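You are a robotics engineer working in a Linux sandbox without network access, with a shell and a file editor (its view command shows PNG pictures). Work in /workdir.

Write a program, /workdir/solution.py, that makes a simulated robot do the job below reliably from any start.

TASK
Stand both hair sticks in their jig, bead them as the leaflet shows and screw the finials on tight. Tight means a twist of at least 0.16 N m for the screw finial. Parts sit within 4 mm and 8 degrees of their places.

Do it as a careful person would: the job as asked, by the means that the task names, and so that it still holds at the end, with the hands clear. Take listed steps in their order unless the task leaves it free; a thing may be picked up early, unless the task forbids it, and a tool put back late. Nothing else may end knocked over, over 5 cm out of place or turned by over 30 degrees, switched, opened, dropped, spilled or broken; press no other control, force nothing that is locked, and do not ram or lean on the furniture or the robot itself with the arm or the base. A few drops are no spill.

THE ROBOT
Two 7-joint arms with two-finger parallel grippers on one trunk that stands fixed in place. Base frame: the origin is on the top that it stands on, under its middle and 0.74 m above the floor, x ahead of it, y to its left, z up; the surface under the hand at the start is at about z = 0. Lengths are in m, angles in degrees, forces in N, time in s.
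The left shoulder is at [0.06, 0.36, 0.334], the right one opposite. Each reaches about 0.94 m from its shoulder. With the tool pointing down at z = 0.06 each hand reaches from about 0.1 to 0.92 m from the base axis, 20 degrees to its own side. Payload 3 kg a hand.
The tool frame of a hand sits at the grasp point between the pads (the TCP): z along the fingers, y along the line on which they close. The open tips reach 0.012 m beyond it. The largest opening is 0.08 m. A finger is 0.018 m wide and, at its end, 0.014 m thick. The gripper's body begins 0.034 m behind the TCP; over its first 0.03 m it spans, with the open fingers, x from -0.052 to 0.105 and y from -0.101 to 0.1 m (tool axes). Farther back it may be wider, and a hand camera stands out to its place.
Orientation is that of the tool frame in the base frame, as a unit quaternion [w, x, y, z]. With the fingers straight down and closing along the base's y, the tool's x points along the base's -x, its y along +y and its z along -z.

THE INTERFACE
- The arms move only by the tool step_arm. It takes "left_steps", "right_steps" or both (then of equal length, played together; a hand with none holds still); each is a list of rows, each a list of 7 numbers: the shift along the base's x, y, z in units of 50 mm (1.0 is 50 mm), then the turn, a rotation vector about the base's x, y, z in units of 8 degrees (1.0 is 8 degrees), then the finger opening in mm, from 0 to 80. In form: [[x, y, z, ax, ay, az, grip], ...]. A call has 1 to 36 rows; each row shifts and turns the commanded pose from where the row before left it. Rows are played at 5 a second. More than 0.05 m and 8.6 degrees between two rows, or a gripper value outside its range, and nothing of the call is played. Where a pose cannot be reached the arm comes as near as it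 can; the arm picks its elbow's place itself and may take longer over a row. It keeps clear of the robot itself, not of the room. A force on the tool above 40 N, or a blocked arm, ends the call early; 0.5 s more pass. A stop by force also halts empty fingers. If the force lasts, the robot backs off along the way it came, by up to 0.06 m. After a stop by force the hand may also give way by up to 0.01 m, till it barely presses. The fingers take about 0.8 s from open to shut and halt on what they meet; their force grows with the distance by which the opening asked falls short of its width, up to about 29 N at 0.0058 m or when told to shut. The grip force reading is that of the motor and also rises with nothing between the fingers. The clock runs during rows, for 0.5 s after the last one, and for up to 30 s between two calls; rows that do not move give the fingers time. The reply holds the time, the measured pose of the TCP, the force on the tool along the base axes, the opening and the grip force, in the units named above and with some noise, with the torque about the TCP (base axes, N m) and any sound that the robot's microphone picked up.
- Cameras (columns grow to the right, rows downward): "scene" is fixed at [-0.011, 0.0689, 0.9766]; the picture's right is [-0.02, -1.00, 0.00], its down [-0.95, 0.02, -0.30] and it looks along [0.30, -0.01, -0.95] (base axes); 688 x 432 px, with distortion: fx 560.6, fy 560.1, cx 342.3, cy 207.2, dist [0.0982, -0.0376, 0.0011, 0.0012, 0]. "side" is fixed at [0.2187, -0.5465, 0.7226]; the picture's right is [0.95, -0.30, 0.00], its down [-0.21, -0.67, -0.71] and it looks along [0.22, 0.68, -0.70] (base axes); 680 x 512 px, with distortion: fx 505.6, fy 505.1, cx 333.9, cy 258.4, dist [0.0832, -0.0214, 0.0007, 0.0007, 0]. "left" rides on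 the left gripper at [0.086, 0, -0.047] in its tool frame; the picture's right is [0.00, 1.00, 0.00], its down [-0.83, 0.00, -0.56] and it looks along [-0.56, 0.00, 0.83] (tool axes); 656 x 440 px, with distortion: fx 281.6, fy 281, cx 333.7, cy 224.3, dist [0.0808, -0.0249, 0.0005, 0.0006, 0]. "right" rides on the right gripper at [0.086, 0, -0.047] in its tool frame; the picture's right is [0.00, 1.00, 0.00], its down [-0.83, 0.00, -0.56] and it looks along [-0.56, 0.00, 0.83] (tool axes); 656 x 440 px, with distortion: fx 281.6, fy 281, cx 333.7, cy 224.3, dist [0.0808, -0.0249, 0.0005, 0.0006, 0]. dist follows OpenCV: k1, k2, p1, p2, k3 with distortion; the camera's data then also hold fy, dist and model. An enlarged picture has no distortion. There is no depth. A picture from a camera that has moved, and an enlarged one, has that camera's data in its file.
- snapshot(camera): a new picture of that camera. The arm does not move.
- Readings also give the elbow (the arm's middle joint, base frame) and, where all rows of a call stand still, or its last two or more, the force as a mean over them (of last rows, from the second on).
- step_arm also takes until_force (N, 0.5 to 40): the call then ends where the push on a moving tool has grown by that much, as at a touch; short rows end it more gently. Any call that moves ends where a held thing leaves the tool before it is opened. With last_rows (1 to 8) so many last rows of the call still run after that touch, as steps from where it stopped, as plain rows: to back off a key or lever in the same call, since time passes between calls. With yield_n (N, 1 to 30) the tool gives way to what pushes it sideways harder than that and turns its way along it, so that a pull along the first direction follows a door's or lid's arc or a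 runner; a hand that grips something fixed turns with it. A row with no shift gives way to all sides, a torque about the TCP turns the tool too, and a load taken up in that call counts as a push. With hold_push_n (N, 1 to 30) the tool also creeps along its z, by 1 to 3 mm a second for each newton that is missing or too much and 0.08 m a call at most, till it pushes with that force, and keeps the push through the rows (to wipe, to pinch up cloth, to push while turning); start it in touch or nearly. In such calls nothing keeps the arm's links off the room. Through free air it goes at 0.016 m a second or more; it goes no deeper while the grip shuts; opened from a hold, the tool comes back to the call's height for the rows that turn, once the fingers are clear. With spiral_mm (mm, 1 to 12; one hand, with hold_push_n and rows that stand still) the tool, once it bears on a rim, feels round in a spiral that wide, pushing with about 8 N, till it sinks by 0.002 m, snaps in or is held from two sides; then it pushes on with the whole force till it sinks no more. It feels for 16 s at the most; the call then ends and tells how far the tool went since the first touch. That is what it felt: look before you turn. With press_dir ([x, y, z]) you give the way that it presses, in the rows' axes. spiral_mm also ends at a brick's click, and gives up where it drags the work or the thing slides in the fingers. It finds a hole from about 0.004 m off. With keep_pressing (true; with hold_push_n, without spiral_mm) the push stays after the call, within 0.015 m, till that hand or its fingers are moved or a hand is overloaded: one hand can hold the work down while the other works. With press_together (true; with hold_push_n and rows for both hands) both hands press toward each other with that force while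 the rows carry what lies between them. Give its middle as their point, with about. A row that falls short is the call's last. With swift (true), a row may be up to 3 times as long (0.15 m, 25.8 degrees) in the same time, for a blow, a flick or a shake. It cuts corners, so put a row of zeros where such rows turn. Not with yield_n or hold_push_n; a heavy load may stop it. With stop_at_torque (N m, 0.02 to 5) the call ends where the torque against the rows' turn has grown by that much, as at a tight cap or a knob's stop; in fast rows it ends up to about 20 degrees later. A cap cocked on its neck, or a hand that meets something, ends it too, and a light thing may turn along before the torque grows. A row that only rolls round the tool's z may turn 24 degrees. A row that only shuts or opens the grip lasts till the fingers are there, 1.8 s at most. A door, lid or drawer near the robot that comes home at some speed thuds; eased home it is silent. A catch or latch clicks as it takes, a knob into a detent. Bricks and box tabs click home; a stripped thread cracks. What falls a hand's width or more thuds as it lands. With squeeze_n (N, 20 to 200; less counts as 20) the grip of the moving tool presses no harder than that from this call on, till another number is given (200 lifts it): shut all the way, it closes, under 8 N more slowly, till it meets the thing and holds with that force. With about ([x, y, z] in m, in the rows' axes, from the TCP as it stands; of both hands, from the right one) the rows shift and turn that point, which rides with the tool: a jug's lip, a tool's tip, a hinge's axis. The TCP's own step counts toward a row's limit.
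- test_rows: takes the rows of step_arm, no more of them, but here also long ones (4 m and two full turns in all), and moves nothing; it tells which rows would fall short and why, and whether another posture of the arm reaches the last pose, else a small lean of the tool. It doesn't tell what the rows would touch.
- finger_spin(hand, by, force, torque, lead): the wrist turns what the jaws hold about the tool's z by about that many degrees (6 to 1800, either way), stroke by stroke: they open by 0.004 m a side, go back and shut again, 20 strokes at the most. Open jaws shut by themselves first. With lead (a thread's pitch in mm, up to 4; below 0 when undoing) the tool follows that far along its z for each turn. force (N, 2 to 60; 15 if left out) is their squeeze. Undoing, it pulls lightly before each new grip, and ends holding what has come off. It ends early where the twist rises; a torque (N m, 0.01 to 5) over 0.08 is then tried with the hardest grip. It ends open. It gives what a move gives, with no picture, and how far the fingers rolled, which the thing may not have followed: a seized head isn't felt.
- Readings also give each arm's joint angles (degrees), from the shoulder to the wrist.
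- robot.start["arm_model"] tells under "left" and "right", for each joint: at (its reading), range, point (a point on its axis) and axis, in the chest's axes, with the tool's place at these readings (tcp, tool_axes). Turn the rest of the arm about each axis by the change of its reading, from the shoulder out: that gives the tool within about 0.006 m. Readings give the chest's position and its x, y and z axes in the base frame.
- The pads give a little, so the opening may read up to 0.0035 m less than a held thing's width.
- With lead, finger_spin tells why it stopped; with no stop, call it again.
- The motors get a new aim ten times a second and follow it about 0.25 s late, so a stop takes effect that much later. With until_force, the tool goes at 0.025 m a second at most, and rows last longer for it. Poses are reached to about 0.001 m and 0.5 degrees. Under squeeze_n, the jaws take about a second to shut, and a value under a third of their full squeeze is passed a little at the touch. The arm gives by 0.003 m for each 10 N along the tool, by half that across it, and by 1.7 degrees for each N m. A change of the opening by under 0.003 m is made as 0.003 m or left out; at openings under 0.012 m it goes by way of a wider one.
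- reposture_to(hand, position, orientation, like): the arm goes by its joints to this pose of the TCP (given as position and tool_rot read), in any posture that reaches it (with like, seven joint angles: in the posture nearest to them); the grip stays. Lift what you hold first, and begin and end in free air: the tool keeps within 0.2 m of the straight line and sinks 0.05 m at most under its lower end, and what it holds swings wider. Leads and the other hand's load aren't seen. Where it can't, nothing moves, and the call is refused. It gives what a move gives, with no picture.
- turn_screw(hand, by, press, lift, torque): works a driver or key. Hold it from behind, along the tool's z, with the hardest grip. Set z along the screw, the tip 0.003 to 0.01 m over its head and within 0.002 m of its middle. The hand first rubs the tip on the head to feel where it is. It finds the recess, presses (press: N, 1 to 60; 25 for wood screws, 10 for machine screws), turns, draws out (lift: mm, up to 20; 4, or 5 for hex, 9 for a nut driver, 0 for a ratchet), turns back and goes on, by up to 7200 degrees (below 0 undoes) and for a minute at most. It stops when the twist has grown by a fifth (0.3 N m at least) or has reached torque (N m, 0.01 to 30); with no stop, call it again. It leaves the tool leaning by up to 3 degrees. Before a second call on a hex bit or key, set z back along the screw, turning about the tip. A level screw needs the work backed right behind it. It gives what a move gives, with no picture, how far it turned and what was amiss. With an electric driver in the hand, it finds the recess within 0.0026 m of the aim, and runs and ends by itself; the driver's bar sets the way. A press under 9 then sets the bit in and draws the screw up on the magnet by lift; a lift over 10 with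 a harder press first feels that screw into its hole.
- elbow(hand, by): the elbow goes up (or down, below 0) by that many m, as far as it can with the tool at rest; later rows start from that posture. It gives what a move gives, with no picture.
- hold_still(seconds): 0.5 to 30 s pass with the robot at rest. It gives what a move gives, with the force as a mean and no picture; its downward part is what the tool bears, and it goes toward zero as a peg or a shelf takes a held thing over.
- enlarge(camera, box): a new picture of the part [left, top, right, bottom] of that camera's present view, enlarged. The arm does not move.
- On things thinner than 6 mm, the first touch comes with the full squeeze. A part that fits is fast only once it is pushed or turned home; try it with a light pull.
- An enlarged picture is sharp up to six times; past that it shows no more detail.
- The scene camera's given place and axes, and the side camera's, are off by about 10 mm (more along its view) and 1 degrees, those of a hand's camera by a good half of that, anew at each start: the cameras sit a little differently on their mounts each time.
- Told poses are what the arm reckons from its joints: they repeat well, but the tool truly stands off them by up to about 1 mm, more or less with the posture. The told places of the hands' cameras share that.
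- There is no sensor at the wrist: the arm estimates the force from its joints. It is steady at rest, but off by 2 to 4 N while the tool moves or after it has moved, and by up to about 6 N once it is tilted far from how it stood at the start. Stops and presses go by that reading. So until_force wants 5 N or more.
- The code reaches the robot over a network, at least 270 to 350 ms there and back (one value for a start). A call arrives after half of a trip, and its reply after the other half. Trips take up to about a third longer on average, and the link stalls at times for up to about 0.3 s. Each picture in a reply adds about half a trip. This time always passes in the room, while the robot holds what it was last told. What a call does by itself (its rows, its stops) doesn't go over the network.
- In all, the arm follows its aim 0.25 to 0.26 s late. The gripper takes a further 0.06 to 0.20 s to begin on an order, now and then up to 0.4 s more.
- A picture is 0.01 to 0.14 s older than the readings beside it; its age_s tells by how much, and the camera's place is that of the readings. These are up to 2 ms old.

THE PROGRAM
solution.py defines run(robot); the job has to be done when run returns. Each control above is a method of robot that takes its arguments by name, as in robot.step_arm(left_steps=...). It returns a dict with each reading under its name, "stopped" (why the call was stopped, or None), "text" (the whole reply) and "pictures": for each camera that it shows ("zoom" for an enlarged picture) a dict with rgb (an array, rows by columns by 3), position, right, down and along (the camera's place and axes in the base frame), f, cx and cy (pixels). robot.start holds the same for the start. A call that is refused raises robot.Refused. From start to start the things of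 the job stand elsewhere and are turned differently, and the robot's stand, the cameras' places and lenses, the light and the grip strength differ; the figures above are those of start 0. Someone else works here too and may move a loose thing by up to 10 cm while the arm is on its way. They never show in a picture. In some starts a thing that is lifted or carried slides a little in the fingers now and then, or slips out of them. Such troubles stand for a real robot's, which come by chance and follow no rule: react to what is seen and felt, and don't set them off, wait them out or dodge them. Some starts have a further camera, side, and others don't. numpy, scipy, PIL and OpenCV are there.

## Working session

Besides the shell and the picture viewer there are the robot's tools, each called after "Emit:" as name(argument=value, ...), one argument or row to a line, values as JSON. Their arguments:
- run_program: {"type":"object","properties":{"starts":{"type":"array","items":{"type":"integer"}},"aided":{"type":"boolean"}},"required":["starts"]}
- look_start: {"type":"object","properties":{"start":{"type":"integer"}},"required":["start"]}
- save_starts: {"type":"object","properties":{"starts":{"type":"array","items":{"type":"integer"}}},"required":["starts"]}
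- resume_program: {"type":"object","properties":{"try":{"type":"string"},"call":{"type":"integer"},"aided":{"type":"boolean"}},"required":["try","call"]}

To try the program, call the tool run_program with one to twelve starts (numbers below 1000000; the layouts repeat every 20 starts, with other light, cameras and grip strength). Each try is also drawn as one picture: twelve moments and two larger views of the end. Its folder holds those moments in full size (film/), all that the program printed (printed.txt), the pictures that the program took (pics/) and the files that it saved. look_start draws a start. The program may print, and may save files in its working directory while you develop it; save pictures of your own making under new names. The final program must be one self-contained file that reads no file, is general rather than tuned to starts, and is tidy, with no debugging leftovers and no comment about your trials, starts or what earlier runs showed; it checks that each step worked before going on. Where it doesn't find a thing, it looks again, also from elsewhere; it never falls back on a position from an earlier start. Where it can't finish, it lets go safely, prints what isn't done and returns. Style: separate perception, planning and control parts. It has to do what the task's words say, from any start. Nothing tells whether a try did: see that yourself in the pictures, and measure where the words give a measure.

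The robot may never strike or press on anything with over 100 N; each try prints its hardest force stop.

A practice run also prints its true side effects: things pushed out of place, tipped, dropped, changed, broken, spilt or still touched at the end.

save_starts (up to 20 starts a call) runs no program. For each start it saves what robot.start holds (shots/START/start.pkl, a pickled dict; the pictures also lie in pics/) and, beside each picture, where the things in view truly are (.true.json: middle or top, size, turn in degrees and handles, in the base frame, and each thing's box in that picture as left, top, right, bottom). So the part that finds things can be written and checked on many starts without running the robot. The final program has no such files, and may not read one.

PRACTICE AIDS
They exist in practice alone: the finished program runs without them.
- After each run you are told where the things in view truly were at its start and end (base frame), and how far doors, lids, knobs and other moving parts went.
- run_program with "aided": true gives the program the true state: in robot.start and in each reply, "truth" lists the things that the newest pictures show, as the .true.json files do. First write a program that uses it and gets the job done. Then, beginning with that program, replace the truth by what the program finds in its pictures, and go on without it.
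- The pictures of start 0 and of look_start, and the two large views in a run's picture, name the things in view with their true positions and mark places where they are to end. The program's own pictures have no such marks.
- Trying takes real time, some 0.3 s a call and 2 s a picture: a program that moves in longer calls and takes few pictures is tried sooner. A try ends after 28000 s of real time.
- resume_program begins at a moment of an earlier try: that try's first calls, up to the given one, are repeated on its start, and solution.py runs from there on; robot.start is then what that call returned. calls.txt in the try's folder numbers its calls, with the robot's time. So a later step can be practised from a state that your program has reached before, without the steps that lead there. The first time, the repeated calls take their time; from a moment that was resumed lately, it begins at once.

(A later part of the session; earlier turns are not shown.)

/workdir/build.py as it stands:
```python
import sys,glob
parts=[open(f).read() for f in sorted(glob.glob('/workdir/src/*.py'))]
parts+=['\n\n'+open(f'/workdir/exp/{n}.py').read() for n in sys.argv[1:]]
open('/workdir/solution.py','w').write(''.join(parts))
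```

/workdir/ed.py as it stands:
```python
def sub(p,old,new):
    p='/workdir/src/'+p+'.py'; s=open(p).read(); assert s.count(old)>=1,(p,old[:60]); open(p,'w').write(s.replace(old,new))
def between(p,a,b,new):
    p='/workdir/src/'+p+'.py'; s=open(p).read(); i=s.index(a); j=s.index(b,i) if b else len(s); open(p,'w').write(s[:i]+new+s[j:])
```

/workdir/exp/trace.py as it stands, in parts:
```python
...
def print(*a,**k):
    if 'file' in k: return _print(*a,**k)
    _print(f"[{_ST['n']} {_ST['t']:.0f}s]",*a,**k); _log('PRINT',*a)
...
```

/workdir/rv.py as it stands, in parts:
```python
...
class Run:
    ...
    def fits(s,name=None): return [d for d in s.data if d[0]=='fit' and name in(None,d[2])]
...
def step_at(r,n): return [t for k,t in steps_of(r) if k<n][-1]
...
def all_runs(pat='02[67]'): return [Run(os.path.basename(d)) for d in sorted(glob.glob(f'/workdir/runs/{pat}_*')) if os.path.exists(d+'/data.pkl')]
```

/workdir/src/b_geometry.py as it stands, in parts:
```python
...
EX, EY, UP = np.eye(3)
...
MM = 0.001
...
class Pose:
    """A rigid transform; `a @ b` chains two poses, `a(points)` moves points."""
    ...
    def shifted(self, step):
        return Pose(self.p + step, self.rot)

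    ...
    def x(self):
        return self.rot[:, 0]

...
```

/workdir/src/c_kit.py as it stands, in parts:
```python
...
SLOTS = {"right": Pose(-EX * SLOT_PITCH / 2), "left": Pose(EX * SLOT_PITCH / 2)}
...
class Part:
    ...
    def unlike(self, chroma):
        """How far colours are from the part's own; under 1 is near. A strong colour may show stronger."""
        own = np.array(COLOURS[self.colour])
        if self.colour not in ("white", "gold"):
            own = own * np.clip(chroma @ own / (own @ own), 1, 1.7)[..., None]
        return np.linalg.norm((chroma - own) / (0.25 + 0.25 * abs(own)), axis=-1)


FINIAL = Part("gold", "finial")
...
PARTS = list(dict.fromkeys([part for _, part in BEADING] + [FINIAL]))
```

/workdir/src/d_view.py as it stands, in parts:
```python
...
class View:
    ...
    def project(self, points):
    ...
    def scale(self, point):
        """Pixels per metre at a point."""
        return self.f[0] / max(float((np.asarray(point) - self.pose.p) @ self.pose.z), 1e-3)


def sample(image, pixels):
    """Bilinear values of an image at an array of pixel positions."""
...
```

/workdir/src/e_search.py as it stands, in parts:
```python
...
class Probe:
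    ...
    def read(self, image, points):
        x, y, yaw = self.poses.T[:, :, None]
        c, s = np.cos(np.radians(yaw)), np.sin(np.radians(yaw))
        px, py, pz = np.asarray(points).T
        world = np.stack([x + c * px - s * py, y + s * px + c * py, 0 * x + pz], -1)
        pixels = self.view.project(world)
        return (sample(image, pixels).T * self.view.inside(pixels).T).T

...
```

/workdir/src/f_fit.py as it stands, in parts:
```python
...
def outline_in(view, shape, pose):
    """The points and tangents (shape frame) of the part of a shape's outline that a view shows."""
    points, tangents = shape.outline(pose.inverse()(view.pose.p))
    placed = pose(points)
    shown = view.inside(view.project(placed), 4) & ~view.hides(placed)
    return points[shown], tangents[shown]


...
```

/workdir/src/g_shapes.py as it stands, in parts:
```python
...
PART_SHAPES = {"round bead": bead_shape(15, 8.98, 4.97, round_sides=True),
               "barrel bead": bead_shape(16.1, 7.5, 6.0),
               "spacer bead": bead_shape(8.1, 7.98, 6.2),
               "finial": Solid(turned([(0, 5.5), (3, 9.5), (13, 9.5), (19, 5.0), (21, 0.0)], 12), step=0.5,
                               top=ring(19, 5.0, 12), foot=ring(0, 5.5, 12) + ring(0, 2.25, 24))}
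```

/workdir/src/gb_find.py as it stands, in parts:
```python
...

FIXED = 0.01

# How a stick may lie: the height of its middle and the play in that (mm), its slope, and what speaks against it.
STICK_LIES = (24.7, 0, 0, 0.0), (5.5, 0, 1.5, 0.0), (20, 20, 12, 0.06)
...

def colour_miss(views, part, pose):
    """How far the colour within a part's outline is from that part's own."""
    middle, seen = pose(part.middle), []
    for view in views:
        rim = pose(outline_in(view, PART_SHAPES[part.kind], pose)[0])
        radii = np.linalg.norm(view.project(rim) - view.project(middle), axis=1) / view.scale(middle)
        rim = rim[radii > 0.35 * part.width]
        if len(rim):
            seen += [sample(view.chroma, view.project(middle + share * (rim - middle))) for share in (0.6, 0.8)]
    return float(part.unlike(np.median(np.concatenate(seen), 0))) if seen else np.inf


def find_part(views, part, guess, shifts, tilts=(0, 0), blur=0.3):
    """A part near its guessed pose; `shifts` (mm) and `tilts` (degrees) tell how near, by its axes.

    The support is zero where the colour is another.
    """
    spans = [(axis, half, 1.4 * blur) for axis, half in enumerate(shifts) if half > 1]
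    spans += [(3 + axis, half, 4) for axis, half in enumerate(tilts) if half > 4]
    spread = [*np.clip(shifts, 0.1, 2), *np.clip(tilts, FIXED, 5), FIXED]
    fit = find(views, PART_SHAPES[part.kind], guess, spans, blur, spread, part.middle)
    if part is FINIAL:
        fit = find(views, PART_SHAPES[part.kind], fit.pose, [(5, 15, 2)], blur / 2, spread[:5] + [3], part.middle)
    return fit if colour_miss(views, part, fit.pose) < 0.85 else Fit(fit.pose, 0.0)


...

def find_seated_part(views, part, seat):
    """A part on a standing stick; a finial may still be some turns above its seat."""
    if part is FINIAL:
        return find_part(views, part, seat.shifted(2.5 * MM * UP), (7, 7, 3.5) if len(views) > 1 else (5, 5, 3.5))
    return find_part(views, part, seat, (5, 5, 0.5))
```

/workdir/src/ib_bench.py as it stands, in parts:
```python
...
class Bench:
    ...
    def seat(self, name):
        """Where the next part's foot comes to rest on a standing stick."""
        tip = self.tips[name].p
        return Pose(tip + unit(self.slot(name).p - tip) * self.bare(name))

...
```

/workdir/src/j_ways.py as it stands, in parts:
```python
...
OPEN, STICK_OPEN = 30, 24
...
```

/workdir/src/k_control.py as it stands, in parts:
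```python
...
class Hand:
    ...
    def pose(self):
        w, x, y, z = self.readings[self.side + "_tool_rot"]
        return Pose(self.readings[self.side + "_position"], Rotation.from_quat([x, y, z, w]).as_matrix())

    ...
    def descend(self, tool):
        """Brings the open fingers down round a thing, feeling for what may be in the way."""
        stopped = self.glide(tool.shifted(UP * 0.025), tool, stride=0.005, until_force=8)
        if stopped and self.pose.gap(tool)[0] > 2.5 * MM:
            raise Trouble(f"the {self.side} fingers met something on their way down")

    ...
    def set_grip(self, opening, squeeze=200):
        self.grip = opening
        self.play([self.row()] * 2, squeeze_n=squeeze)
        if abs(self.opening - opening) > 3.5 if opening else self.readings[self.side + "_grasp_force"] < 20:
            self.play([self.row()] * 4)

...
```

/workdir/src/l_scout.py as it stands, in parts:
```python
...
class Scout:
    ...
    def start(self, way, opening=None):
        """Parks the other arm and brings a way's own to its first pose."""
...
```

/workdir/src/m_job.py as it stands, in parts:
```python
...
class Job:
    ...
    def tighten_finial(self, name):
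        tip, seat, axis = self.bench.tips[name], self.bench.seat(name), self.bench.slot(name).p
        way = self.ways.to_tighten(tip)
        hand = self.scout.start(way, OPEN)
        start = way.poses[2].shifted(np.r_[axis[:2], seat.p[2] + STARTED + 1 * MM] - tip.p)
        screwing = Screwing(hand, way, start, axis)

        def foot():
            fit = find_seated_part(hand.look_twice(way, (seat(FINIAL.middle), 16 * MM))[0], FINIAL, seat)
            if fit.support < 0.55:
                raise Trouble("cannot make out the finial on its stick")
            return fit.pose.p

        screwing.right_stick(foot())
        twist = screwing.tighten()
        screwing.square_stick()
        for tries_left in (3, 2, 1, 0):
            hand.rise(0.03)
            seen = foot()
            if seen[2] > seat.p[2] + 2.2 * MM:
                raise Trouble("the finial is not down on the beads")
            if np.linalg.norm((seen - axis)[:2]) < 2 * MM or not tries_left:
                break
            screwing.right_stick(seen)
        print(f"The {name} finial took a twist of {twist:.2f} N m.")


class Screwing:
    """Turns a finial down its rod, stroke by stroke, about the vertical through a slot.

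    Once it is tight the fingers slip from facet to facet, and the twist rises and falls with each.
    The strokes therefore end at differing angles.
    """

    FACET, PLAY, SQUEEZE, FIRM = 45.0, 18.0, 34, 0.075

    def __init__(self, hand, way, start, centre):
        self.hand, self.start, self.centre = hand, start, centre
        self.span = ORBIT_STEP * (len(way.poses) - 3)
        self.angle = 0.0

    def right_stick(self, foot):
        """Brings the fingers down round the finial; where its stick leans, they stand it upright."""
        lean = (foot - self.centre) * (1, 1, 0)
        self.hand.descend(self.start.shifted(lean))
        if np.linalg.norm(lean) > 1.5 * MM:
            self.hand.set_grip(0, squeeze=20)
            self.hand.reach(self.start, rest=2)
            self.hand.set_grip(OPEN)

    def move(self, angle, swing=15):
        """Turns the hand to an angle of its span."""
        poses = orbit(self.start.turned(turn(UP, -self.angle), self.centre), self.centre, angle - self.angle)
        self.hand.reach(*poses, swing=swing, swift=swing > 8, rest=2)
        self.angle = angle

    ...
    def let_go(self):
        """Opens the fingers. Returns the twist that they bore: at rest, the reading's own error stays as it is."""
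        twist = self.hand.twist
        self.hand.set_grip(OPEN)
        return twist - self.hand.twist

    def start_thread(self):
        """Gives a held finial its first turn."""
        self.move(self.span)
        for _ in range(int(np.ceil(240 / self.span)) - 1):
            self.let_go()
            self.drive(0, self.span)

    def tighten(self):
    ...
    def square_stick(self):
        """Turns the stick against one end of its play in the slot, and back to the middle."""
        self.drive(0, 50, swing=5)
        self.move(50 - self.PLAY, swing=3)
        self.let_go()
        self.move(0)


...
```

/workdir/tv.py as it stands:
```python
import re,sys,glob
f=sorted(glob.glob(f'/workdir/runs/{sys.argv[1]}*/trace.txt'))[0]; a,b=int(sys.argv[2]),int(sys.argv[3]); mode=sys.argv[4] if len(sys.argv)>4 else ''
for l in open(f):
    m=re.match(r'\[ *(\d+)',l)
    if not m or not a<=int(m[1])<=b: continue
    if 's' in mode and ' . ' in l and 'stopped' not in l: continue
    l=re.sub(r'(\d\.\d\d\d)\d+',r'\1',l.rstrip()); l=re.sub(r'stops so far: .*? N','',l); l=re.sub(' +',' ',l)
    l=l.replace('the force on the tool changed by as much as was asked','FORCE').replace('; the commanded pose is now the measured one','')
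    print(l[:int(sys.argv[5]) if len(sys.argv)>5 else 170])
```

View /workdir/tmp/m.png

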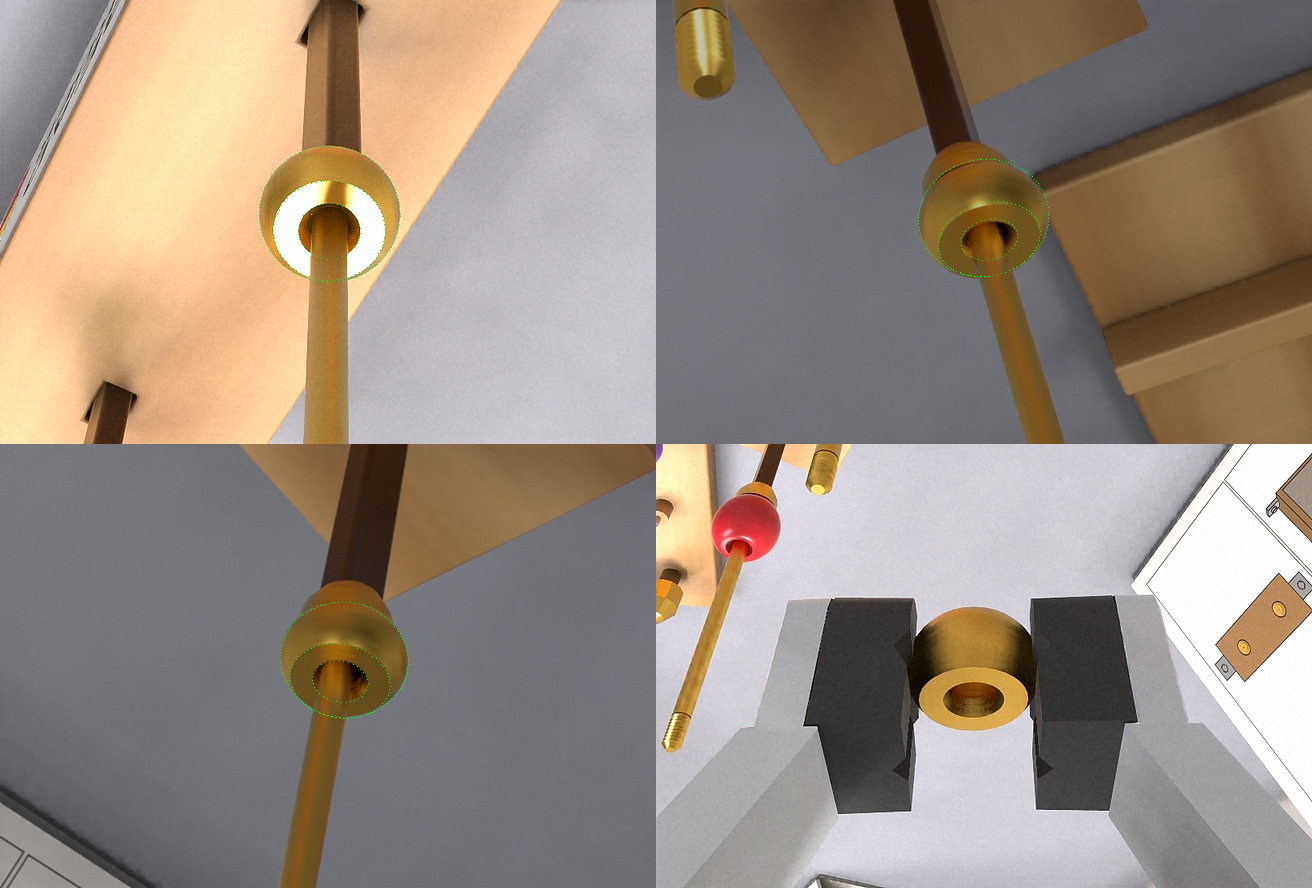

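```bash
cd /workdir && python3 - <<'E'
exec(open('ed.py').read())
between('gb_find','def colour_miss','def find_part(','''def colour_miss(views, part, pose):
    """How far the colour within a part's outline is from that part's own. Glare is left out."""
    middle, seen = pose(part.middle), [np.zeros((0, 3))]
    for view in views:
        rim = pose(outline_in(view, PART_SHAPES[part.kind], pose)[0])
        radii = np.linalg.norm(view.project(rim) - view.project(middle), axis=1) / view.scale(middle)
        rim = rim[radii > 0.35 * part.width]
        if len(rim):
            seen += [sample(view.logs, view.project(middle + share * (rim - middle))) for share in (0.6, 0.8)]
    seen = np.concatenate(seen)
    if not len(seen):
        return np.inf
    seen = seen[seen[:, 1] <= max(GLARE, np.quantile(seen[:, 1], 0.25))]
    return float(part.unlike(np.median(seen[:, ::2] - seen[:, 1:2], 0)))


''')
sub('gb_find','FIXED = 0.01\n','FIXED = 0.01\nGLARE = np.log(250)\n')
between('gb_find','def find_seated_part',None,'''def find_seated_part(views, part, seat):
    """A part on a standing stick; a finial may still be some turns above its seat."""
    if part is FINIAL:
        return find_part(views, part, seat.shifted(2.5 * MM * UP), (7, 7, 3.5) if len(views) > 1 else (5, 5, 3.5))
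    return max((find_part([view], part, seat, (5, 5, 0.5)) for view in views), key=lambda fit: fit.support)
''')
E
python3 - <<'E'
exec(open('/workdir/rv.py').read())
import collections
S=collections.defaultdict(list)
P={str(p):p for p in PARTS}
for r in all_runs('02[6789]'):
    for f in r.fits('find_seated_part'):
        if 'finial' in f[4][0]: continue
        try: vs=[r.view(n) for n in f[3]]
        except KeyError: continue
        part=P[f[4][0]]; seat=Pose(*f[5][0])
        new=find_seated_part(vs,part,seat)
        if len(vs)>1 or abs(new.support-f[7])>0.05: print(r.dir[-12:],f[1],part,len(vs),round(f[7],2),round(new.support,2))
        elif new.support>0.6:
            # the wrong question: would the same kind, or the next one, be seen one place higher?
            if part.kind=='spacer bead' or part.colour=='white':
                S[str(part)].append(round(find_seated_part(vs,part,seat.shifted(UP*part.height)).support,2))
for k,v in S.items(): print(k,sorted(v)[-8:])
E
```

```text
/026_start62 141 gold spacer bead 2 0.0 0.13
/026_start66 226 teal round bead 2 0.0 0.0
/026_start66 275 teal round bead 2 0.0 0.0
/026_start66 324 teal round bead 2 0.0 0.0
/026_start66 356 teal round bead 2 0.0 0.0
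/026_start72 295 red round bead 2 0.0 0.0
/026_start72 312 red round bead 2 0.0 0.0
/026_start72 329 red round bead 2 0.0 0.0
/026_start72 346 red round bead 2 0.0 0.0
/026_start72 379 red round bead 2 0.0 0.0
/026_start72 495 red round bead 2 0.0 0.0
/027_start92 456 red round bead 2 0.0 0.0
/027_start92 594 gold spacer bead 2 0.0 0.37
/027_start92 693 gold spacer bead 2 0.0 0.36
/027_start92 788 gold spacer bead 2 0.0 0.43
/027_start92 885 gold spacer bead 2 0.0 0.34
/027_start92 982 gold spacer bead 2 0.0 0.4
/027_start92 1079 gold spacer bead 2 0.0 0.34
028_start104 234 white barrel bead 2 0.11 0.14
028_start104 272 white barrel bead 2 0.12 0.13
028_start104 305 white barrel bead 2 0.12 0.15
/028_start92 376 red round bead 2 0.0 0.0
029_start132 303 white barrel bead 2 0.0 0.18
029_start133 168 gold spacer bead 1 0.0 0.91
029_start133 176 gold spacer bead 2 0.56 0.87
gold spacer bead [0.64, 0.64, 0.66, 0.69, 0.72, 0.79, 0.87, 0.87]
white barrel bead [0.23, 0.24, 0.24, 0.25, 0.26, 0.27, 0.27, 0.29]
```

```bash
cd /workdir && python3 - <<'E'
exec(open('/workdir/rv.py').read())
def snap(p): return np.round(np.asarray(p[:2])/0.005)*0.005
for r in all_runs('02[6789]'):
    j=r.fits('find_jig')[-1]; jig=Pose(*j[6]); true=snap(jig.p)
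    slots=[np.round((f[6][0][:2]-snap(f[6][0]))*1000,1) for f in r.fits('find_slot')]
    line=f"{r.dir[-12:]} jig err {np.round((jig.p[:2]-true)*1000,1)} z {jig.p[2]*1000-66:.1f} slots {slots[-1]}"
    for name in SLOTS:
        ax=true+(0,0.04 if name=='left' else -0.04)
        fs=[f for f in r.fits('find_seated_part') if 'finial' in f[4][0] and step_at(r,f[1])==f'screw the {name} finial tight']
        line+=f' | {name[0]} '+' '.join('(%.1f %.1f)'%tuple((f[6][0][:2]-ax)*1000) for f in fs)
    print(line)
E
```

```text
/026_start61 jig err [0.5 0.1] z -0.3 slots [ 0.3 -0.4] | r (-0.0 0.1) (0.2 -0.1) (0.3 -0.0) | l (0.4 0.9) (0.4 0.4)
/026_start62 jig err [ 0.3 -0.5] z -0.0 slots [-0.1 -1.1] | r (-0.3 -0.1) (2.8 4.1) | l (-0.3 -0.0) (-0.2 0.1)
/026_start64 jig err [-0.1  0.1] z -0.5 slots [0.3 1.6] | r (0.3 -0.1) (0.0 0.7) | l (-0.5 -0.3) (-0.7 -0.3) (-0.9 -0.5)
/026_start65 jig err [ 0.  -0.3] z -0.2 slots [0.3 0.7] | r (-0.2 0.2) (0.2 0.6) | l (0.0 0.4) (0.0 -0.0)
/026_start66 jig err [0.1 2.4] z 0.5 slots [ 0.5 -0.8] | r (-0.9 4.7) (-0.3 2.5) (0.5 5.0) | l (0.4 1.4) (0.6 1.4)
/026_start70 jig err [0.6 0. ] z -0.2 slots [-0.7 -0.8] | r (-0.0 0.0) (0.1 0.1) | l (0.5 0.1) (0.5 -0.1)
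/026_start72 jig err [ 0.6 -0.1] z 0.6 slots [ 0.9 -0.9] | r  | l 
/026_start73 jig err [0.4 0.6] z -0.0 slots [0.7 0.3] | r (0.2 0.6) (0.4 -0.3) | l (-0.0 0.8) (-1.2 -3.4)
/026_start76 jig err [ 0.2 -0.5] z -0.3 slots [ 0.1 -0.6] | r (-0.2 -0.9) (-0.0 -0.7) | l (0.5 0.1) (0.2 -0.2) (-0.2 -0.1)
/026_start77 jig err [-0.2 -0.1] z -0.9 slots [-0.5  1.1] | r (-0.6 -0.1) (-0.4 -0.1) | l (-1.3 -0.0) (-0.1 0.1)
/027_start80 jig err [0.1 0.1] z -0.1 slots [0.5 1.3] | r (-0.4 0.4) (-0.4 0.3) | l (0.1 0.2) (-0.9 -0.0)
/027_start83 jig err [-1.5  0.6] z -0.4 slots [-0.1  1.3] | r (-1.3 -0.1) (-0.8 -2.7) (-0.7 -0.1) | l 
/027_start86 jig err [ 0.1 -0.2] z -0.3 slots [ 0.5 -0.8] | r (0.4 -0.1) (0.3 0.2) | l (0.1 -1.1) (-0.3 -0.4)
/027_start87 jig err [1.  0.4] z -0.7 slots [-0.5  1.3] | r  | l 
/027_start88 jig err [ 0.3 -0.6] z -1.1 slots [-0.8 -1.2] | r  | l Traceback (most recent call last):
  File "<stdin>", line 6, in <module>
IndexError: list index out of range
```

```bash
cd /workdir && cat > tmp/lean.py <<'E'
import sys
exec(open('/workdir/rv.py').read())
def snap(p): return np.round(np.asarray(p[:2])/0.005)*0.005
for r in all_runs(sys.argv[1]):
    if not r.fits('find_jig'): continue
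    j=r.fits('find_jig')[-1]; jig=Pose(*j[6]); true=snap(jig.p)
    line=f"{r.dir[-12:]} {r.views[j[3][0]][2][0]} jig {np.round((jig.p[:2]-true)*1000,1)} yaw {jig.yaw:.1f}"
    for name in SLOTS:
        ax=true+(0,0.04 if name=='left' else -0.04)
        fs=[f for f in r.fits('find_seated_part') if 'finial' in f[4][0] and step_at(r,f[1])==f'screw the {name} finial tight']
        line+=f' | {name[0]} '+(r.views[fs[0][3][0]][2][0].upper() if fs else '')+' '.join('(%.1f %.1f)'%tuple((f[6][0][:2]-ax)*1000) for f in fs)
    print(line)
E
python3 - '02[789]' < tmp/lean.py
```

```text
/027_start80 r jig [0.1 0.1] yaw 89.9 | r L(-0.4 0.4) (-0.4 0.3) | l R(0.1 0.2) (-0.9 -0.0)
/027_start83 r jig [-1.5  0.6] yaw 90.0 | r L(-1.3 -0.1) (-0.8 -2.7) (-0.7 -0.1) | l 
/027_start86 l jig [ 0.1 -0.2] yaw 90.1 | r L(0.4 -0.1) (0.3 0.2) | l L(0.1 -1.1) (-0.3 -0.4)
/027_start87 r jig [1.  0.4] yaw 89.6 | r  | l 
/027_start88 r jig [ 0.3 -0.6] yaw 90.0 | r  | l 
/027_start89 r jig [ 0.2 -0.4] yaw 90.0 | r  | l 
/027_start91 r jig [-0.  0.] yaw 89.9 | r  | l 
/027_start92 l jig [-0.6 -1. ] yaw 90.1 | r L(-0.1 -1.7) (-0.8 0.6) | l L(-0.4 -0.2) (-0.7 -0.6)
/027_start94 r jig [ 0.3 -0.2] yaw 89.9 | r L(0.3 -0.5) (-0.4 -0.9) | l R(0.1 -0.3) (0.4 0.5)
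/027_start95 l jig [-0.7  0.6] yaw 90.2 | r L(-0.5 1.0) (-0.6 0.8) | l 
/027_start98 r jig [ 0.1 -0.6] yaw 89.9 | r L(-0.9 -0.6) (1.0 4.2) (0.6 4.4) (-1.6 -3.4) (0.5 -3.9) | l L(-1.4 0.8) (-1.2 -0.2)
/027_start99 r jig [ 0.5 -0.5] yaw 89.7 | r L(-0.1 0.1) (-0.4 -0.2) | l R(0.2 -1.5) (0.6 -1.1)
028_start101 r jig [ 0.6 -0.7] yaw 90.2 | r L(0.0 -0.8) (0.0 -0.2) | l R(0.5 -1.6) (0.4 -0.1)
028_start104 r jig [0.6 0.8] yaw 89.9 | r L(-0.1 0.7) (0.6 -0.4) | l R(0.2 1.2) (0.6 0.6)
028_start106 l jig [ 0.5 -0.1] yaw 90.0 | r L(0.5 -0.4) (1.8 -2.4) (0.0 1.0) | l L(0.2 0.2) (4.4 -4.2) (0.2 -0.2)
028_start110 r jig [ 1.2 -0.3] yaw 89.9 | r L(0.1 -0.4) (0.1 -0.4) | l R(1.1 0.3) (0.8 -0.0)
/028_start80 r jig [0.1 0. ] yaw 89.9 | r L(-0.3 0.3) (-0.4 0.1) | l R(-0.2 0.6) (-0.4 0.8)
/028_start83 r jig [-1.4  0.7] yaw 90.0 | r L(-0.7 0.7) (-0.2 0.7) | l R(-4.5 -0.0) (-2.6 -0.3)
/028_start87 r jig [0.8 0.4] yaw 89.6 | r L(0.4 0.4) (0.4 -0.7) | l L(0.3 0.3) (0.6 -0.3)
/028_start88 r jig [ 0.3 -0.6] yaw 90.0 | r L(0.6 -0.8) (0.5 -0.4) | l L(0.4 -0.9) (0.2 -0.4)
/028_start89 r jig [-0.2  0.2] yaw 90.0 | r L(0.3 -0.5) (0.9 -0.0) | l R(0.1 0.7) (0.1 0.3)
/028_start91 r jig [-0.2 -0.2] yaw 89.9 | r L(0.2 -0.1) (0.8 0.3) | l L(0.4 0.1) (0.0 -0.0)
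/028_start92 l jig [-0.6 -1.1] yaw 90.1 | r L(0.0 -0.7) (-0.2 -0.8) | l L(-0.3 -1.0) (-1.8 -1.1)
/028_start95 l jig [-0.5  0.9] yaw 90.2 | r  | l 
029_start122 r jig [0.4 0.5] yaw 89.8 | r L(0.3 0.1) (-0.0 -0.3) | l L(0.4 0.5) (0.3 -0.3)
029_start125 r jig [ 0.5 -0.1] yaw 89.9 | r L(-0.4 -0.5) (-0.1 -1.4) | l R(-0.2 -0.0) (-0.1 -0.0)
029_start126 l jig [0.3 0.3] yaw 90.1 | r L(0.5 0.9) (-1.1 -0.4) | l L(0.3 0.4) (-2.1 3.9) (0.8 -0.0)
029_start127 r jig [0.6 1.3] yaw 89.9 | r L(-4.0 0.6) (-3.3 -2.7) (-0.1 -3.0) (0.7 3.3) | l L(-2.9 0.3) (0.3 2.7)
029_start132 l jig [-0.8 -0.3] yaw 90.2 | r L(-0.4 -0.6) (-2.7 0.4) (-1.0 0.2) | l L(-4.0 -4.4) (3.4 -3.8) (-0.3 0.8)
029_start133 r jig [-0.8 -0.3] yaw 90.0 | r L(0.3 0.5) (-0.3 1.1) | l R(-1.1 -0.1) (-0.2 0.5)
029_start134 r jig [0.3 0.2] yaw 90.0 | r L(-0.4 0.4) (0.2 -0.2) | l R(0.6 1.0) (0.2 0.1)
029_start135 r jig [0.2 0.4] yaw 89.9 | r L(-0.5 0.7) (-0.4 0.2) | l L(-0.2 0.7) (-0.2 0.4)
029_start136 r jig [-0.1 -0.5] yaw 89.9 | r L(-0.0 -0.6) (0.2 0.1) | l R(-0.6 -1.1) (0.2 0.1)
029_start137 r jig [ 0.3 -0.2] yaw 90.0 | r L(0.2 -0.3) (0.0 0.1) | l R(0.2 -0.5) (0.6 4.1) (0.1 0.1)
029_start138 r jig [ 0.5 -0.1] yaw 89.9 | r L(-0.8 0.7) (-0.3 -0.2) | l L(-0.1 0.1) (-0.5 -0.4)
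029_start139 r jig [ 0.1 -0.3] yaw 90.0 | r L(-0.0 0.3) (0.2 0.5) | l R(0.1 -0.2) (-0.1 -0.8)
```

```bash
cd /workdir && ls exp; grep -n "=====.*right finial tight" runs/027_start98/trace.txt; awk '/screw the right finial tight/,/start a finial on the left/' runs/027_start98/trace.txt | tail -36 | cut -c1-135; awk '/screw the right finial tight/,/start a finial on the left/' runs/029_start127/trace.txt | tail -26 | cut -c1-135
```

```text
base.py
e1.py
e10.py
e11.py
e2.py
e3.py
e4.py
e5.py
e6.py
e7.py
e8.py
e9.py
rec.py
trace.py
335:[323  516.5] ===== screw the right finial tight
[384  684.9]  . l step let_go/set_grip (285.2 -60.3 200.7) g29.5 F [2.6, -0.9, -1.1] Mz -0.11 gf 0.0
[384  684.9] let_go  0.010 0.0s
[385  686.9]  . l step square_stick/move (285.1 -60.4 200.6) g29.5 F [1.7, -1.1, 0.2] Mz -0.13 gf 0.1
[386  688.1]  . l step run/tighten_finial (285.2 -61.3 230.3) g29.5 F [1.4, -1.9, -1.2] Mz -0.05 gf 0.2
[387  689.5]  . l step foot/look_twice (283.7 -84.9 230.8) g29.5 F [1.5, -2.8, -0.2] Mz -0.2 gf 0.1
[389  691.5]  . l step foot/look_twice (283.2 -34.4 231.4) g29.5 F [2.0, -1.9, -1.7] Mz 0.02 gf 0.0
[390  691.5] find_seated_part gold finial [388, 390] sup 0.74 p (286.0 -55.8 188.2) z [0. 0. 1.] yaw 14.6 0.7s
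[391  695.7]  . l step right_stick/descend (286.8 -55.6 200.9) g29.5 F [1.4, -1.7, 0.3] Mz 0.14 gf 0.1
[392  697.7]  . l step right_stick/set_grip (286.9 -55.9 200.9) g18.2 F [1.5, -1.6, 2.0] Mz 0.16 gf 16.9
[393  699.3]  . l step right_stick/set_grip (286.9 -55.8 200.9) g18.2 F [1.5, -1.4, 2.1] Mz 0.17 gf 17.0
[394  700.7]  . l step tighten_finial/right_stick (285.6 -60.6 200.6) g18.2 F [2.0, -0.4, 1.6] Mz 0.13 gf 16.6
[395  702.1]  . l step right_stick/set_grip (285.4 -60.6 200.3) g30.2 F [1.8, -1.4, -0.7] Mz 0.08 gf 0.1
[396  703.4]  . l step run/tighten_finial (285.1 -60.3 230.2) g30.2 F [0.0, -0.9, -1.6] Mz 0.0 gf 0.1
[397  704.8]  . l step foot/look_twice (283.6 -83.9 231.1) g30.2 F [2.2, -1.0, -1.9] Mz 0.15 gf 0.1
[399  706.9]  . l step foot/look_twice (283.9 -34.6 230.9) g30.2 F [0.5, -3.1, -1.6] Mz -0.13 gf 0.1
[400  706.9] find_seated_part gold finial [398, 400] sup 0.80 p (285.6 -55.6 187.7) z [0. 0. 1.] yaw -11.7 0.7s
[401  711.1]  . l step right_stick/descend (286.3 -55.7 200.4) g30.2 F [0.7, -1.7, -1.4] Mz 0.01 gf 0.1
[402  713.1]  . l step right_stick/set_grip (286.4 -55.7 200.5) g18.2 F [0.7, -1.7, -1.2] Mz 0.01 gf 16.4
[403  714.7]  . l step right_stick/set_grip (286.4 -55.8 200.5) g18.2 F [0.6, -1.6, -1.3] Mz 0.01 gf 16.8
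[404  716.6]  . l step tighten_finial/right_stick (285.7 -59.7 200.6) g18.0 F [0.8, -1.5, -2.0] Mz -0.04 gf 20.9
[405  718.0]  . l step right_stick/set_grip (285.7 -59.7 200.6) g30.0 F [1.0, -1.8, -1.9] Mz -0.05 gf 0.1
[406  719.3]  . l step run/tighten_finial (285.6 -60.3 229.9) g30.0 F [0.6, -0.8, -0.6] Mz -0.19 gf 0.0
[407  720.7]  . l step foot/look_twice (283.7 -84.4 231.2) g30.0 F [0.7, -1.8, -1.5] Mz 0.1 gf 0.2
[409  722.8]  . l step foot/look_twice (283.7 -34.1 230.9) g30.0 F [-0.2, -2.6, -1.8] Mz -0.14 gf 0.1
[410  722.8] find_seated_part gold finial [408, 410] sup 0.72 p (283.4 -63.4 188.1) z [-0. -0.  1.] yaw -10.2 0.7s
[411  727.1]  . l step right_stick/descend (283.9 -63.2 200.2) g30.0 F [0.2, -2.3, -0.5] Mz 0.03 gf 0.1
[412  729.1]  . l step right_stick/set_grip (283.9 -63.2 200.3) g18.2 F [0.2, -2.6, -0.3] Mz 0.03 gf 16.4
[413  730.7]  . l step right_stick/set_grip (283.9 -63.2 200.3) g18.2 F [0.3, -2.6, -0.3] Mz 0.04 gf 16.4
[414  732.6]  . l step tighten_finial/right_stick (285.5 -60.8 200.1) g18.2 F [0.5, -2.8, -1.2] Mz -0.07 gf 21.4
[415  734.0]  . l step right_stick/set_grip (285.3 -60.4 200.2) g30.2 F [0.8, -2.9, -1.5] Mz -0.04 gf 0.0
[416  735.2]  . l step run/tighten_finial (285.4 -60.1 230.3) g30.2 F [-0.4, -1.2, -1.9] Mz -0.04 gf 0.0
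[417  736.6]  . l step foot/look_twice (283.6 -84.2 231.3) g30.2 F [1.2, -1.6, -2.7] Mz 0.08 gf 0.1
[419  738.6]  . l step foot/look_twice (283.3 -34.3 230.8) g30.2 F [1.5, -0.7, -0.9] Mz -0.07 gf 0.0
[420  738.6] find_seated_part gold finial [418, 420] sup 0.70 p (285.5 -63.9 187.5) z [ 0. -0.  1.] yaw -11.8 0.7s
[420  738.6] PRINT The right finial took a twist of 0.22 N m.
[420  738.6] ===== start a finial on the left stick
[383  706.5] let_go  0.040 0.0s
[384  708.6]  . l step square_stick/move (285.0 -58.3 200.2) g30.2 F [0.0, -0.8, -0.1] Mz -0.05 gf 0.1
[385  709.9]  . l step run/tighten_finial (285.1 -58.4 230.3) g30.2 F [0.2, -0.2, -2.6] Mz -0.12 gf 0.0
[386  711.4]  . l step foot/look_twice (280.5 -33.5 231.2) g30.2 F [0.2, -2.1, -0.2] Mz -0.03 gf 0.1
[388  713.7]  . l step foot/look_twice (280.8 -83.7 231.2) g30.2 F [0.7, 1.5, -0.6] Mz -0.02 gf 0.0
[389  713.7] find_seated_part gold finial [387, 389] sup 0.82 p (281.7 -62.7 187.4) z [ 0. -0.  1.] yaw -5.6 1.1s
[390  718.5]  . l step right_stick/descend (282.2 -62.5 200.6) g30.2 F [-0.6, -1.7, 0.1] Mz 0.1 gf 0.0
[391  720.4]  . l step right_stick/set_grip (282.2 -62.4 200.6) g18.2 F [-0.5, -1.8, 0.2] Mz 0.09 gf 18.3
[392  722.0]  . l step right_stick/set_grip (282.2 -62.4 200.6) g18.2 F [-0.6, -1.7, 0.1] Mz 0.09 gf 17.9
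[393  723.5]  . l step tighten_finial/right_stick (285.7 -58.7 200.6) g18.2 F [-0.6, -2.3, -1.0] Mz 0.0 gf 17.8
[394  724.9]  . l step right_stick/set_grip (285.5 -58.2 200.6) g30.2 F [-0.2, -1.5, -0.4] Mz -0.05 gf 0.0
[395  726.2]  . l step run/tighten_finial (285.5 -58.4 230.3) g30.2 F [0.3, -1.3, -2.4] Mz 0.0 gf 0.0
[396  727.7]  . l step foot/look_twice (281.3 -33.7 230.9) g30.2 F [0.2, -1.6, -1.3] Mz 0.03 gf 0.1
[398  729.9]  . l step foot/look_twice (280.7 -83.9 230.8) g30.2 F [0.6, -0.3, 0.0] Mz 0.09 gf 0.0
[399  729.9] find_seated_part gold finial [397, 399] sup 0.70 p (284.9 -63.0 187.5) z [ 0. -0.  1.] yaw -5.5 0.9s
[400  734.4]  . l step right_stick/descend (285.2 -62.2 200.5) g30.2 F [0.5, -0.6, 1.4] Mz 0.0 gf 0.1
[401  736.3]  . l step right_stick/set_grip (285.2 -62.2 200.5) g18.2 F [0.4, -0.8, 1.6] Mz 0.0 gf 18.3
[402  737.9]  . l step right_stick/set_grip (285.2 -62.2 200.5) g18.2 F [0.6, -0.6, 1.6] Mz 0.01 gf 18.2
[403  739.5]  . l step tighten_finial/right_stick (285.9 -58.6 200.3) g18.2 F [0.9, -2.0, 0.6] Mz 0.05 gf 18.6
[404  740.9]  . l step right_stick/set_grip (285.8 -58.1 200.1) g30.2 F [1.8, -0.9, 0.7] Mz 0.05 gf 0.0
[405  742.2]  . l step run/tighten_finial (285.8 -58.3 230.1) g30.2 F [1.0, -1.1, -1.8] Mz -0.1 gf 0.0
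[406  743.6]  . l step foot/look_twice (280.6 -33.5 230.8) g30.2 F [0.5, -1.7, -0.8] Mz 0.03 gf 0.0
[408  745.8]  . l step foot/look_twice (281.0 -83.4 231.2) g30.2 F [-0.3, 0.2, -1.8] Mz -0.05 gf 0.0
[409  745.8] find_seated_part gold finial [407, 409] sup 0.87 p (285.7 -56.7 187.5) z [0. 0. 1.] yaw -3.2 1.1s
[409  745.8] PRINT The right finial took a twist of 0.20 N m.
[409  745.8] ===== start a finial on the left stick
```

```bash
cd /workdir && cat > solution.py <<'E'
import numpy as np
def run(robot):
    S=dict(robot.start); cmd=np.array(S['left_position'],float); G=[30.]
    def call(rows,**k):
        S.update(robot.step_arm(left_steps=rows,**k))
        if S['stopped']: print('stopped',S['stopped'][:80])
    def go(p,rest=1,stride=0.01):
        d=np.array(p)-cmd; n=int(np.ceil(np.linalg.norm(d)/stride))+0 or 1
        call([[*(d/n/0.05).tolist(),0,0,0,G[0]]]*n+[[0,0,0,0,0,0,G[0]]]*rest); cmd[:]=p
    def grip(g,n=2,**k): G[0]=float(g); call([[0,0,0,0,0,0,G[0]]]*n,**k)
    def fin():
        t=min((np.array(x['centre']) for x in S['truth'] if 'finial' in x['name']),key=lambda c:np.linalg.norm(c-A))
        return np.round((t-A)[:2]*1000).astype(int)
    A=np.array([0.285,-0.06,0.2005]); Y=np.array([0,0.001,0]); Z=np.array([0,0,0.001])
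    go(A+30*Z); go(A); print('cmd-meas',np.round((cmd-S['left_position'])*1000,1),S['left_tool_rot'],fin())
    def knock(s): go(A); grip(22); go(A+s*4.5*Y,stride=0.002); grip(30); return fin()
    def m0(a,f): go(A+np.r_[f,0]*0.001); grip(0,6,squeeze_n=20); go(a,2); grip(30,squeeze_n=200)
    def m1(a,f): go(a); grip(20.5,6); grip(30)
    def m2(a,f): go(a); grip(19.5,6); grip(30)
    def m3(a,f): go(a); grip(0,6,squeeze_n=20); go(a+2*Z); go(a-0.3*Z,2); grip(30,squeeze_n=200)
    def m4(a,f): go(a); grip(0,6,squeeze_n=20); grip(21.2,5,squeeze_n=200); grip(30)
    for name,m in (('clamp',m0),('gap20.5',m1),('gap19.5',m2),('lift',m3),('staged',m4)):
        out=[]
        for e in (-1.5,-0.75,0,0.75,1.5):
            res=[]
            for s in (1,-1,1,-1):
                f=knock(s); m(A+e*Y,f); grip(30,3); res.append('%d>%d,%d'%(f[1],*fin()))
            out.append(f'{e}: '+' '.join(res))
        print(name,' | '.join(out))
E
```

```text
(no output)
```

Emit:
resume_program(
  try="029_start127",
  call=409,
  aided=true,
)

```text
start 127: the program ran to its end; ended at 2140 s after 882 calls; force stops 0; side effects: none; picture: runs/030_start127/film.png
truly, at the start (base frame, m): hair stick middle [0.264, 0.199, 0.025], turned 31.0 degrees; spacer bead middle [0.36, -0.209, 0.024], turned -58.0 degrees; round bead middle [0.305, -0.302, 0.028], turned -58.0 degrees; barrel bead middle [0.293, -0.192, 0.028], turned -58.0 degrees; round bead middle [0.401, -0.184, 0.028], turned -58.0 degrees; spacer bead middle [0.346, -0.277, 0.024], turned -58.0 degrees; hair stick middle [0.306, 0.225, 0.025], turned 31.0 degrees; round bead middle [0.252, -0.217, 0.028], turned -58.0 degrees; barrel bead middle [0.387, -0.252, 0.028], turned -58.0 degrees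; barrel bead middle [0.319, -0.234, 0.028], turned -58.0 degrees; round bead middle [0.375, -0.141, 0.028], turned -58.0 degrees; screw finial middle [0.279, -0.26, 0.03], turned 122.0 degrees; screw finial middle [0.427, -0.226, 0.03], turned 122.0 degrees; leaflet middle [0.627, 0.039, 0.133], turned -89.0 degrees; bead board middle [0.34, -0.222, 0.013], turned -58.0 degrees; snap pearl middle [0.397, -0.5, 0.027], turned 90.0 degrees
truly, at the end (base frame, m): hair stick middle [0.285, 0.02, 0.102], turned -82.0 degrees; spacer bead middle [0.285, 0.02, 0.183], turned -65.0 degrees; round bead middle [0.285, 0.02, 0.14], turned -57.0 degrees; barrel bead middle [0.285, 0.02, 0.156], turned -34.0 degrees; round bead middle [0.287, -0.06, 0.132], turned -44.0 degrees; spacer bead middle [0.284, 0.02, 0.129], turned -50.0 degrees; hair stick middle [0.287, -0.059, 0.102], turned -90.0 degrees; round bead middle [0.285, 0.02, 0.171], turned -58.0 degrees; barrel bead middle [0.288, -0.059, 0.148], turned -53.0 degrees; barrel bead middle [0.288, -0.058, 0.164], turned -37.0 degrees; round bead middle [0.289, -0.058, 0.179], turned -65.0 degrees; screw finial middle [0.279, -0.26, 0.03], turned 122.0 degrees; screw finial middle [0.289, -0.058, 0.197], turned 147.0 degrees; bead board middle [0.34, -0.222, 0.013], turned -58.0 degrees; stick rest middle [0.276, 0.226, 0.011], turned -59.0 degrees; leaflet middle [0.627, 0.039, 0.133], turned -89.0 degrees
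cmd-meas [ 0.5  0.  -0.3] [0.0, 0.001, 1.0, -0.001] [1 4]
clamp -1.5: 3>-1,4 -3>-1,0 3>-1,4 -3>0,0 | -0.75: 3>1,0 -3>0,-1 3>1,4 -3>0,0 | 0: 3>0,0 -3>1,-4 3>0,-4 -3>-1,4 | 0.75: 3>0,2 -3>0,-4 3>0,-4 -3>-1,0 | 1.5: 3>0,-4 -3>0,-4 3>0,-4 -3>0,-3
gap20.5 -1.5: 3>0,-1 -3>0,0 3>0,-1 -3>-1,-1 | -0.75: 3>0,-1 -3>0,1 3>0,0 -3>0,0 | 0: 3>0,0 -3>0,1 3>0,0 2>0,0 | 0.75: 3>0,0 -3>0,1 3>1,0 -3>0,1 | 1.5: 3>1,1 -3>0,1 3>0,1 -3>1,1
gap19.5 -1.5: 3>1,0 -3>0,0 3>0,-1 -3>1,0 | -0.75: 3>0,-1 -3>0,0 3>0,0 -3>0,0 | 0: 3>1,0 -3>0,0 3>1,1 -3>0,0 | 0.75: 3>1,0 -3>0,1 3>1,1 -3>1,1 | 1.5: 3>0,0 -3>1,2 3>1,1 -3>1,2
lift -1.5: 3>1,4 -3>0,4 3>0,3 -3>0,-1 | -0.75: 3>1,2 -3>1,-4 3>0,4 -3>0,-1 | 0: 4>1,3 -3>1,-3 3>0,-4 -3>1,-3 | 0.75: 3>1,4 -3>0,0 3>0,-1 -3>0,-1 | 1.5: 3>0,1 -3>0,0 3>0,4 -2>0,-4
staged -1.5: 3>0,-3 -3>0,3 4>0,0 -3>0,0 | -0.75: 3>0,0 -3>0,-1 3>0,0 -3>0,0 | 0: 3>-1,0 -3>0,0 3>0,0 -2>-1,1 | 0.75: 3>0,0 -3>2,1 4>2,0 -3>3,0 | 1.5: 4>3,0 -3>4,1 3>4,0 -3>4,2
```

```bash
cd /workdir && python3 - <<'E'
exec(open('ed.py').read())
between('m_job','    def right_stick(self','    def move(self, angle','''    def surround(self, foot):
        """Brings the open fingers down round the finial; where its stick leans, they stand it upright."""
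        lean = (foot - self.centre) * (1, 1, 0)
        self.hand.descend(self.start.shifted(lean))
        if np.linalg.norm(lean) > 1.5 * MM:
            self.right_stick()

    def right_stick(self):
        """Guides the stick upright in its slot's play, from all sides, without a grip that would flick it over."""
        self.move(0)
        self.hand.set_grip(self.LOOSE)
        self.move(min(self.span, 90))
        self.move(0)
        self.hand.set_grip(OPEN)

''')
sub('m_job',"FACET, PLAY, SQUEEZE, FIRM = 45.0, 18.0, 34, 0.075","""FACET, PLAY = 45.0, 18.0  # degrees
    SQUEEZE, FIRM, LOOSE = 34, 0.075, 20.5  # N of grip, N m of twist, mm of opening""")
sub('m_job',"        screwing.right_stick(foot())\n","        screwing.surround(foot())\n")
sub('m_job',"        screwing.square_stick()\n","        screwing.square_stick()\n        screwing.right_stick()\n")
sub('m_job',"            screwing.right_stick(seen)\n","            screwing.surround(seen)\n")
sub('m_job',"        self.let_go()\n        self.move(0)\n","        self.let_go()\n")
E
python3 build.py trace; python3 tv.py 029_start132 280 310 s 200; grep -c REFUSED runs/029_start132/trace.txt runs/029_start126/trace.txt
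```

```text
[280 507.0] REFUSED reposture_to it found no way there; nothing moved [-82.910, 71.147, 79.821, 163.255, -73.229, 88.257, 45.177] [0.256, 0.283, 0.067]
[281 508.7] REFUSED reposture_to it found no way there; nothing moved [-82.910, 71.147, 79.821, 163.255, -73.229, 88.257, 45.177] [0.256, 0.283, 0.067]
[283 513.3] REFUSED reposture_to it found no way there; nothing moved [-82.910, 71.147, 79.821, 163.255, -73.229, 88.257, 45.177] [0.256, 0.283, 0.067]
[287 521.8] REFUSED reposture_to it found no way there; nothing moved [-78.658, 45.108, 81.774, 165.211, -59.923, 65.550, 36.664] [0.256, 0.283, 0.067]
[288 523.5] REFUSED reposture_to it found no way there; nothing moved [-78.658, 45.108, 81.774, 165.211, -59.923, 65.550, 36.664] [0.256, 0.283, 0.067]
[289 527.0] REFUSED reposture_to it found no way there; nothing moved [-78.658, 45.108, 81.774, 165.211, -59.923, 65.550, 36.664] [0.256, 0.283, 0.067]
[290 528.8] REFUSED reposture_to it found no way there; nothing moved [-78.658, 45.108, 81.774, 165.211, -59.923, 65.550, 36.664] [0.256, 0.283, 0.067]
[292 532.9] REFUSED reposture_to it found no way there; nothing moved [-78.658, 45.108, 81.774, 165.211, -59.923, 65.550, 36.664] [0.256, 0.283, 0.067]
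[293 534.7] REFUSED reposture_to it found no way there; nothing moved [-78.658, 45.108, 81.774, 165.211, -59.923, 65.550, 36.664] [0.256, 0.283, 0.067]
[295 539.1] REFUSED reposture_to it found no way there; nothing moved [-78.658, 45.108, 81.774, 165.211, -59.923, 65.550, 36.664] [0.256, 0.283, 0.067]
[295 539.1] PRINT Trouble at 'thread a white barrel bead on the left stick': the left arm finds no way there
[297 544.2] to_look way left cost 0.23 n 2 p (287.5 614.2 269.3) z [-0.18 -0.31 -0.93] j [ -47. -19. -3. 146. 3. 73. -171.] 0.4s
[303 553.8] find_seated_part white barrel bead [301, 303] sup 0.00 p (281.0 523.4 149.8) z [ 0. -0. 1.] yaw 0.0 0.1s
[303 553.8] to_look way right cost 0.63 n 2 p (318.0 207.5 173.7) z [ 0. 0.03 -1. ] j [ 63. 23. 2. 112. -0. 43. -25.] 0.6s
[309 565.5] search board [309] 0.982; (278.0 280.0 0.0) yaw 80.0 0.2s
runs/029_start132/trace.txt:14
runs/029_start126/trace.txt:0
```

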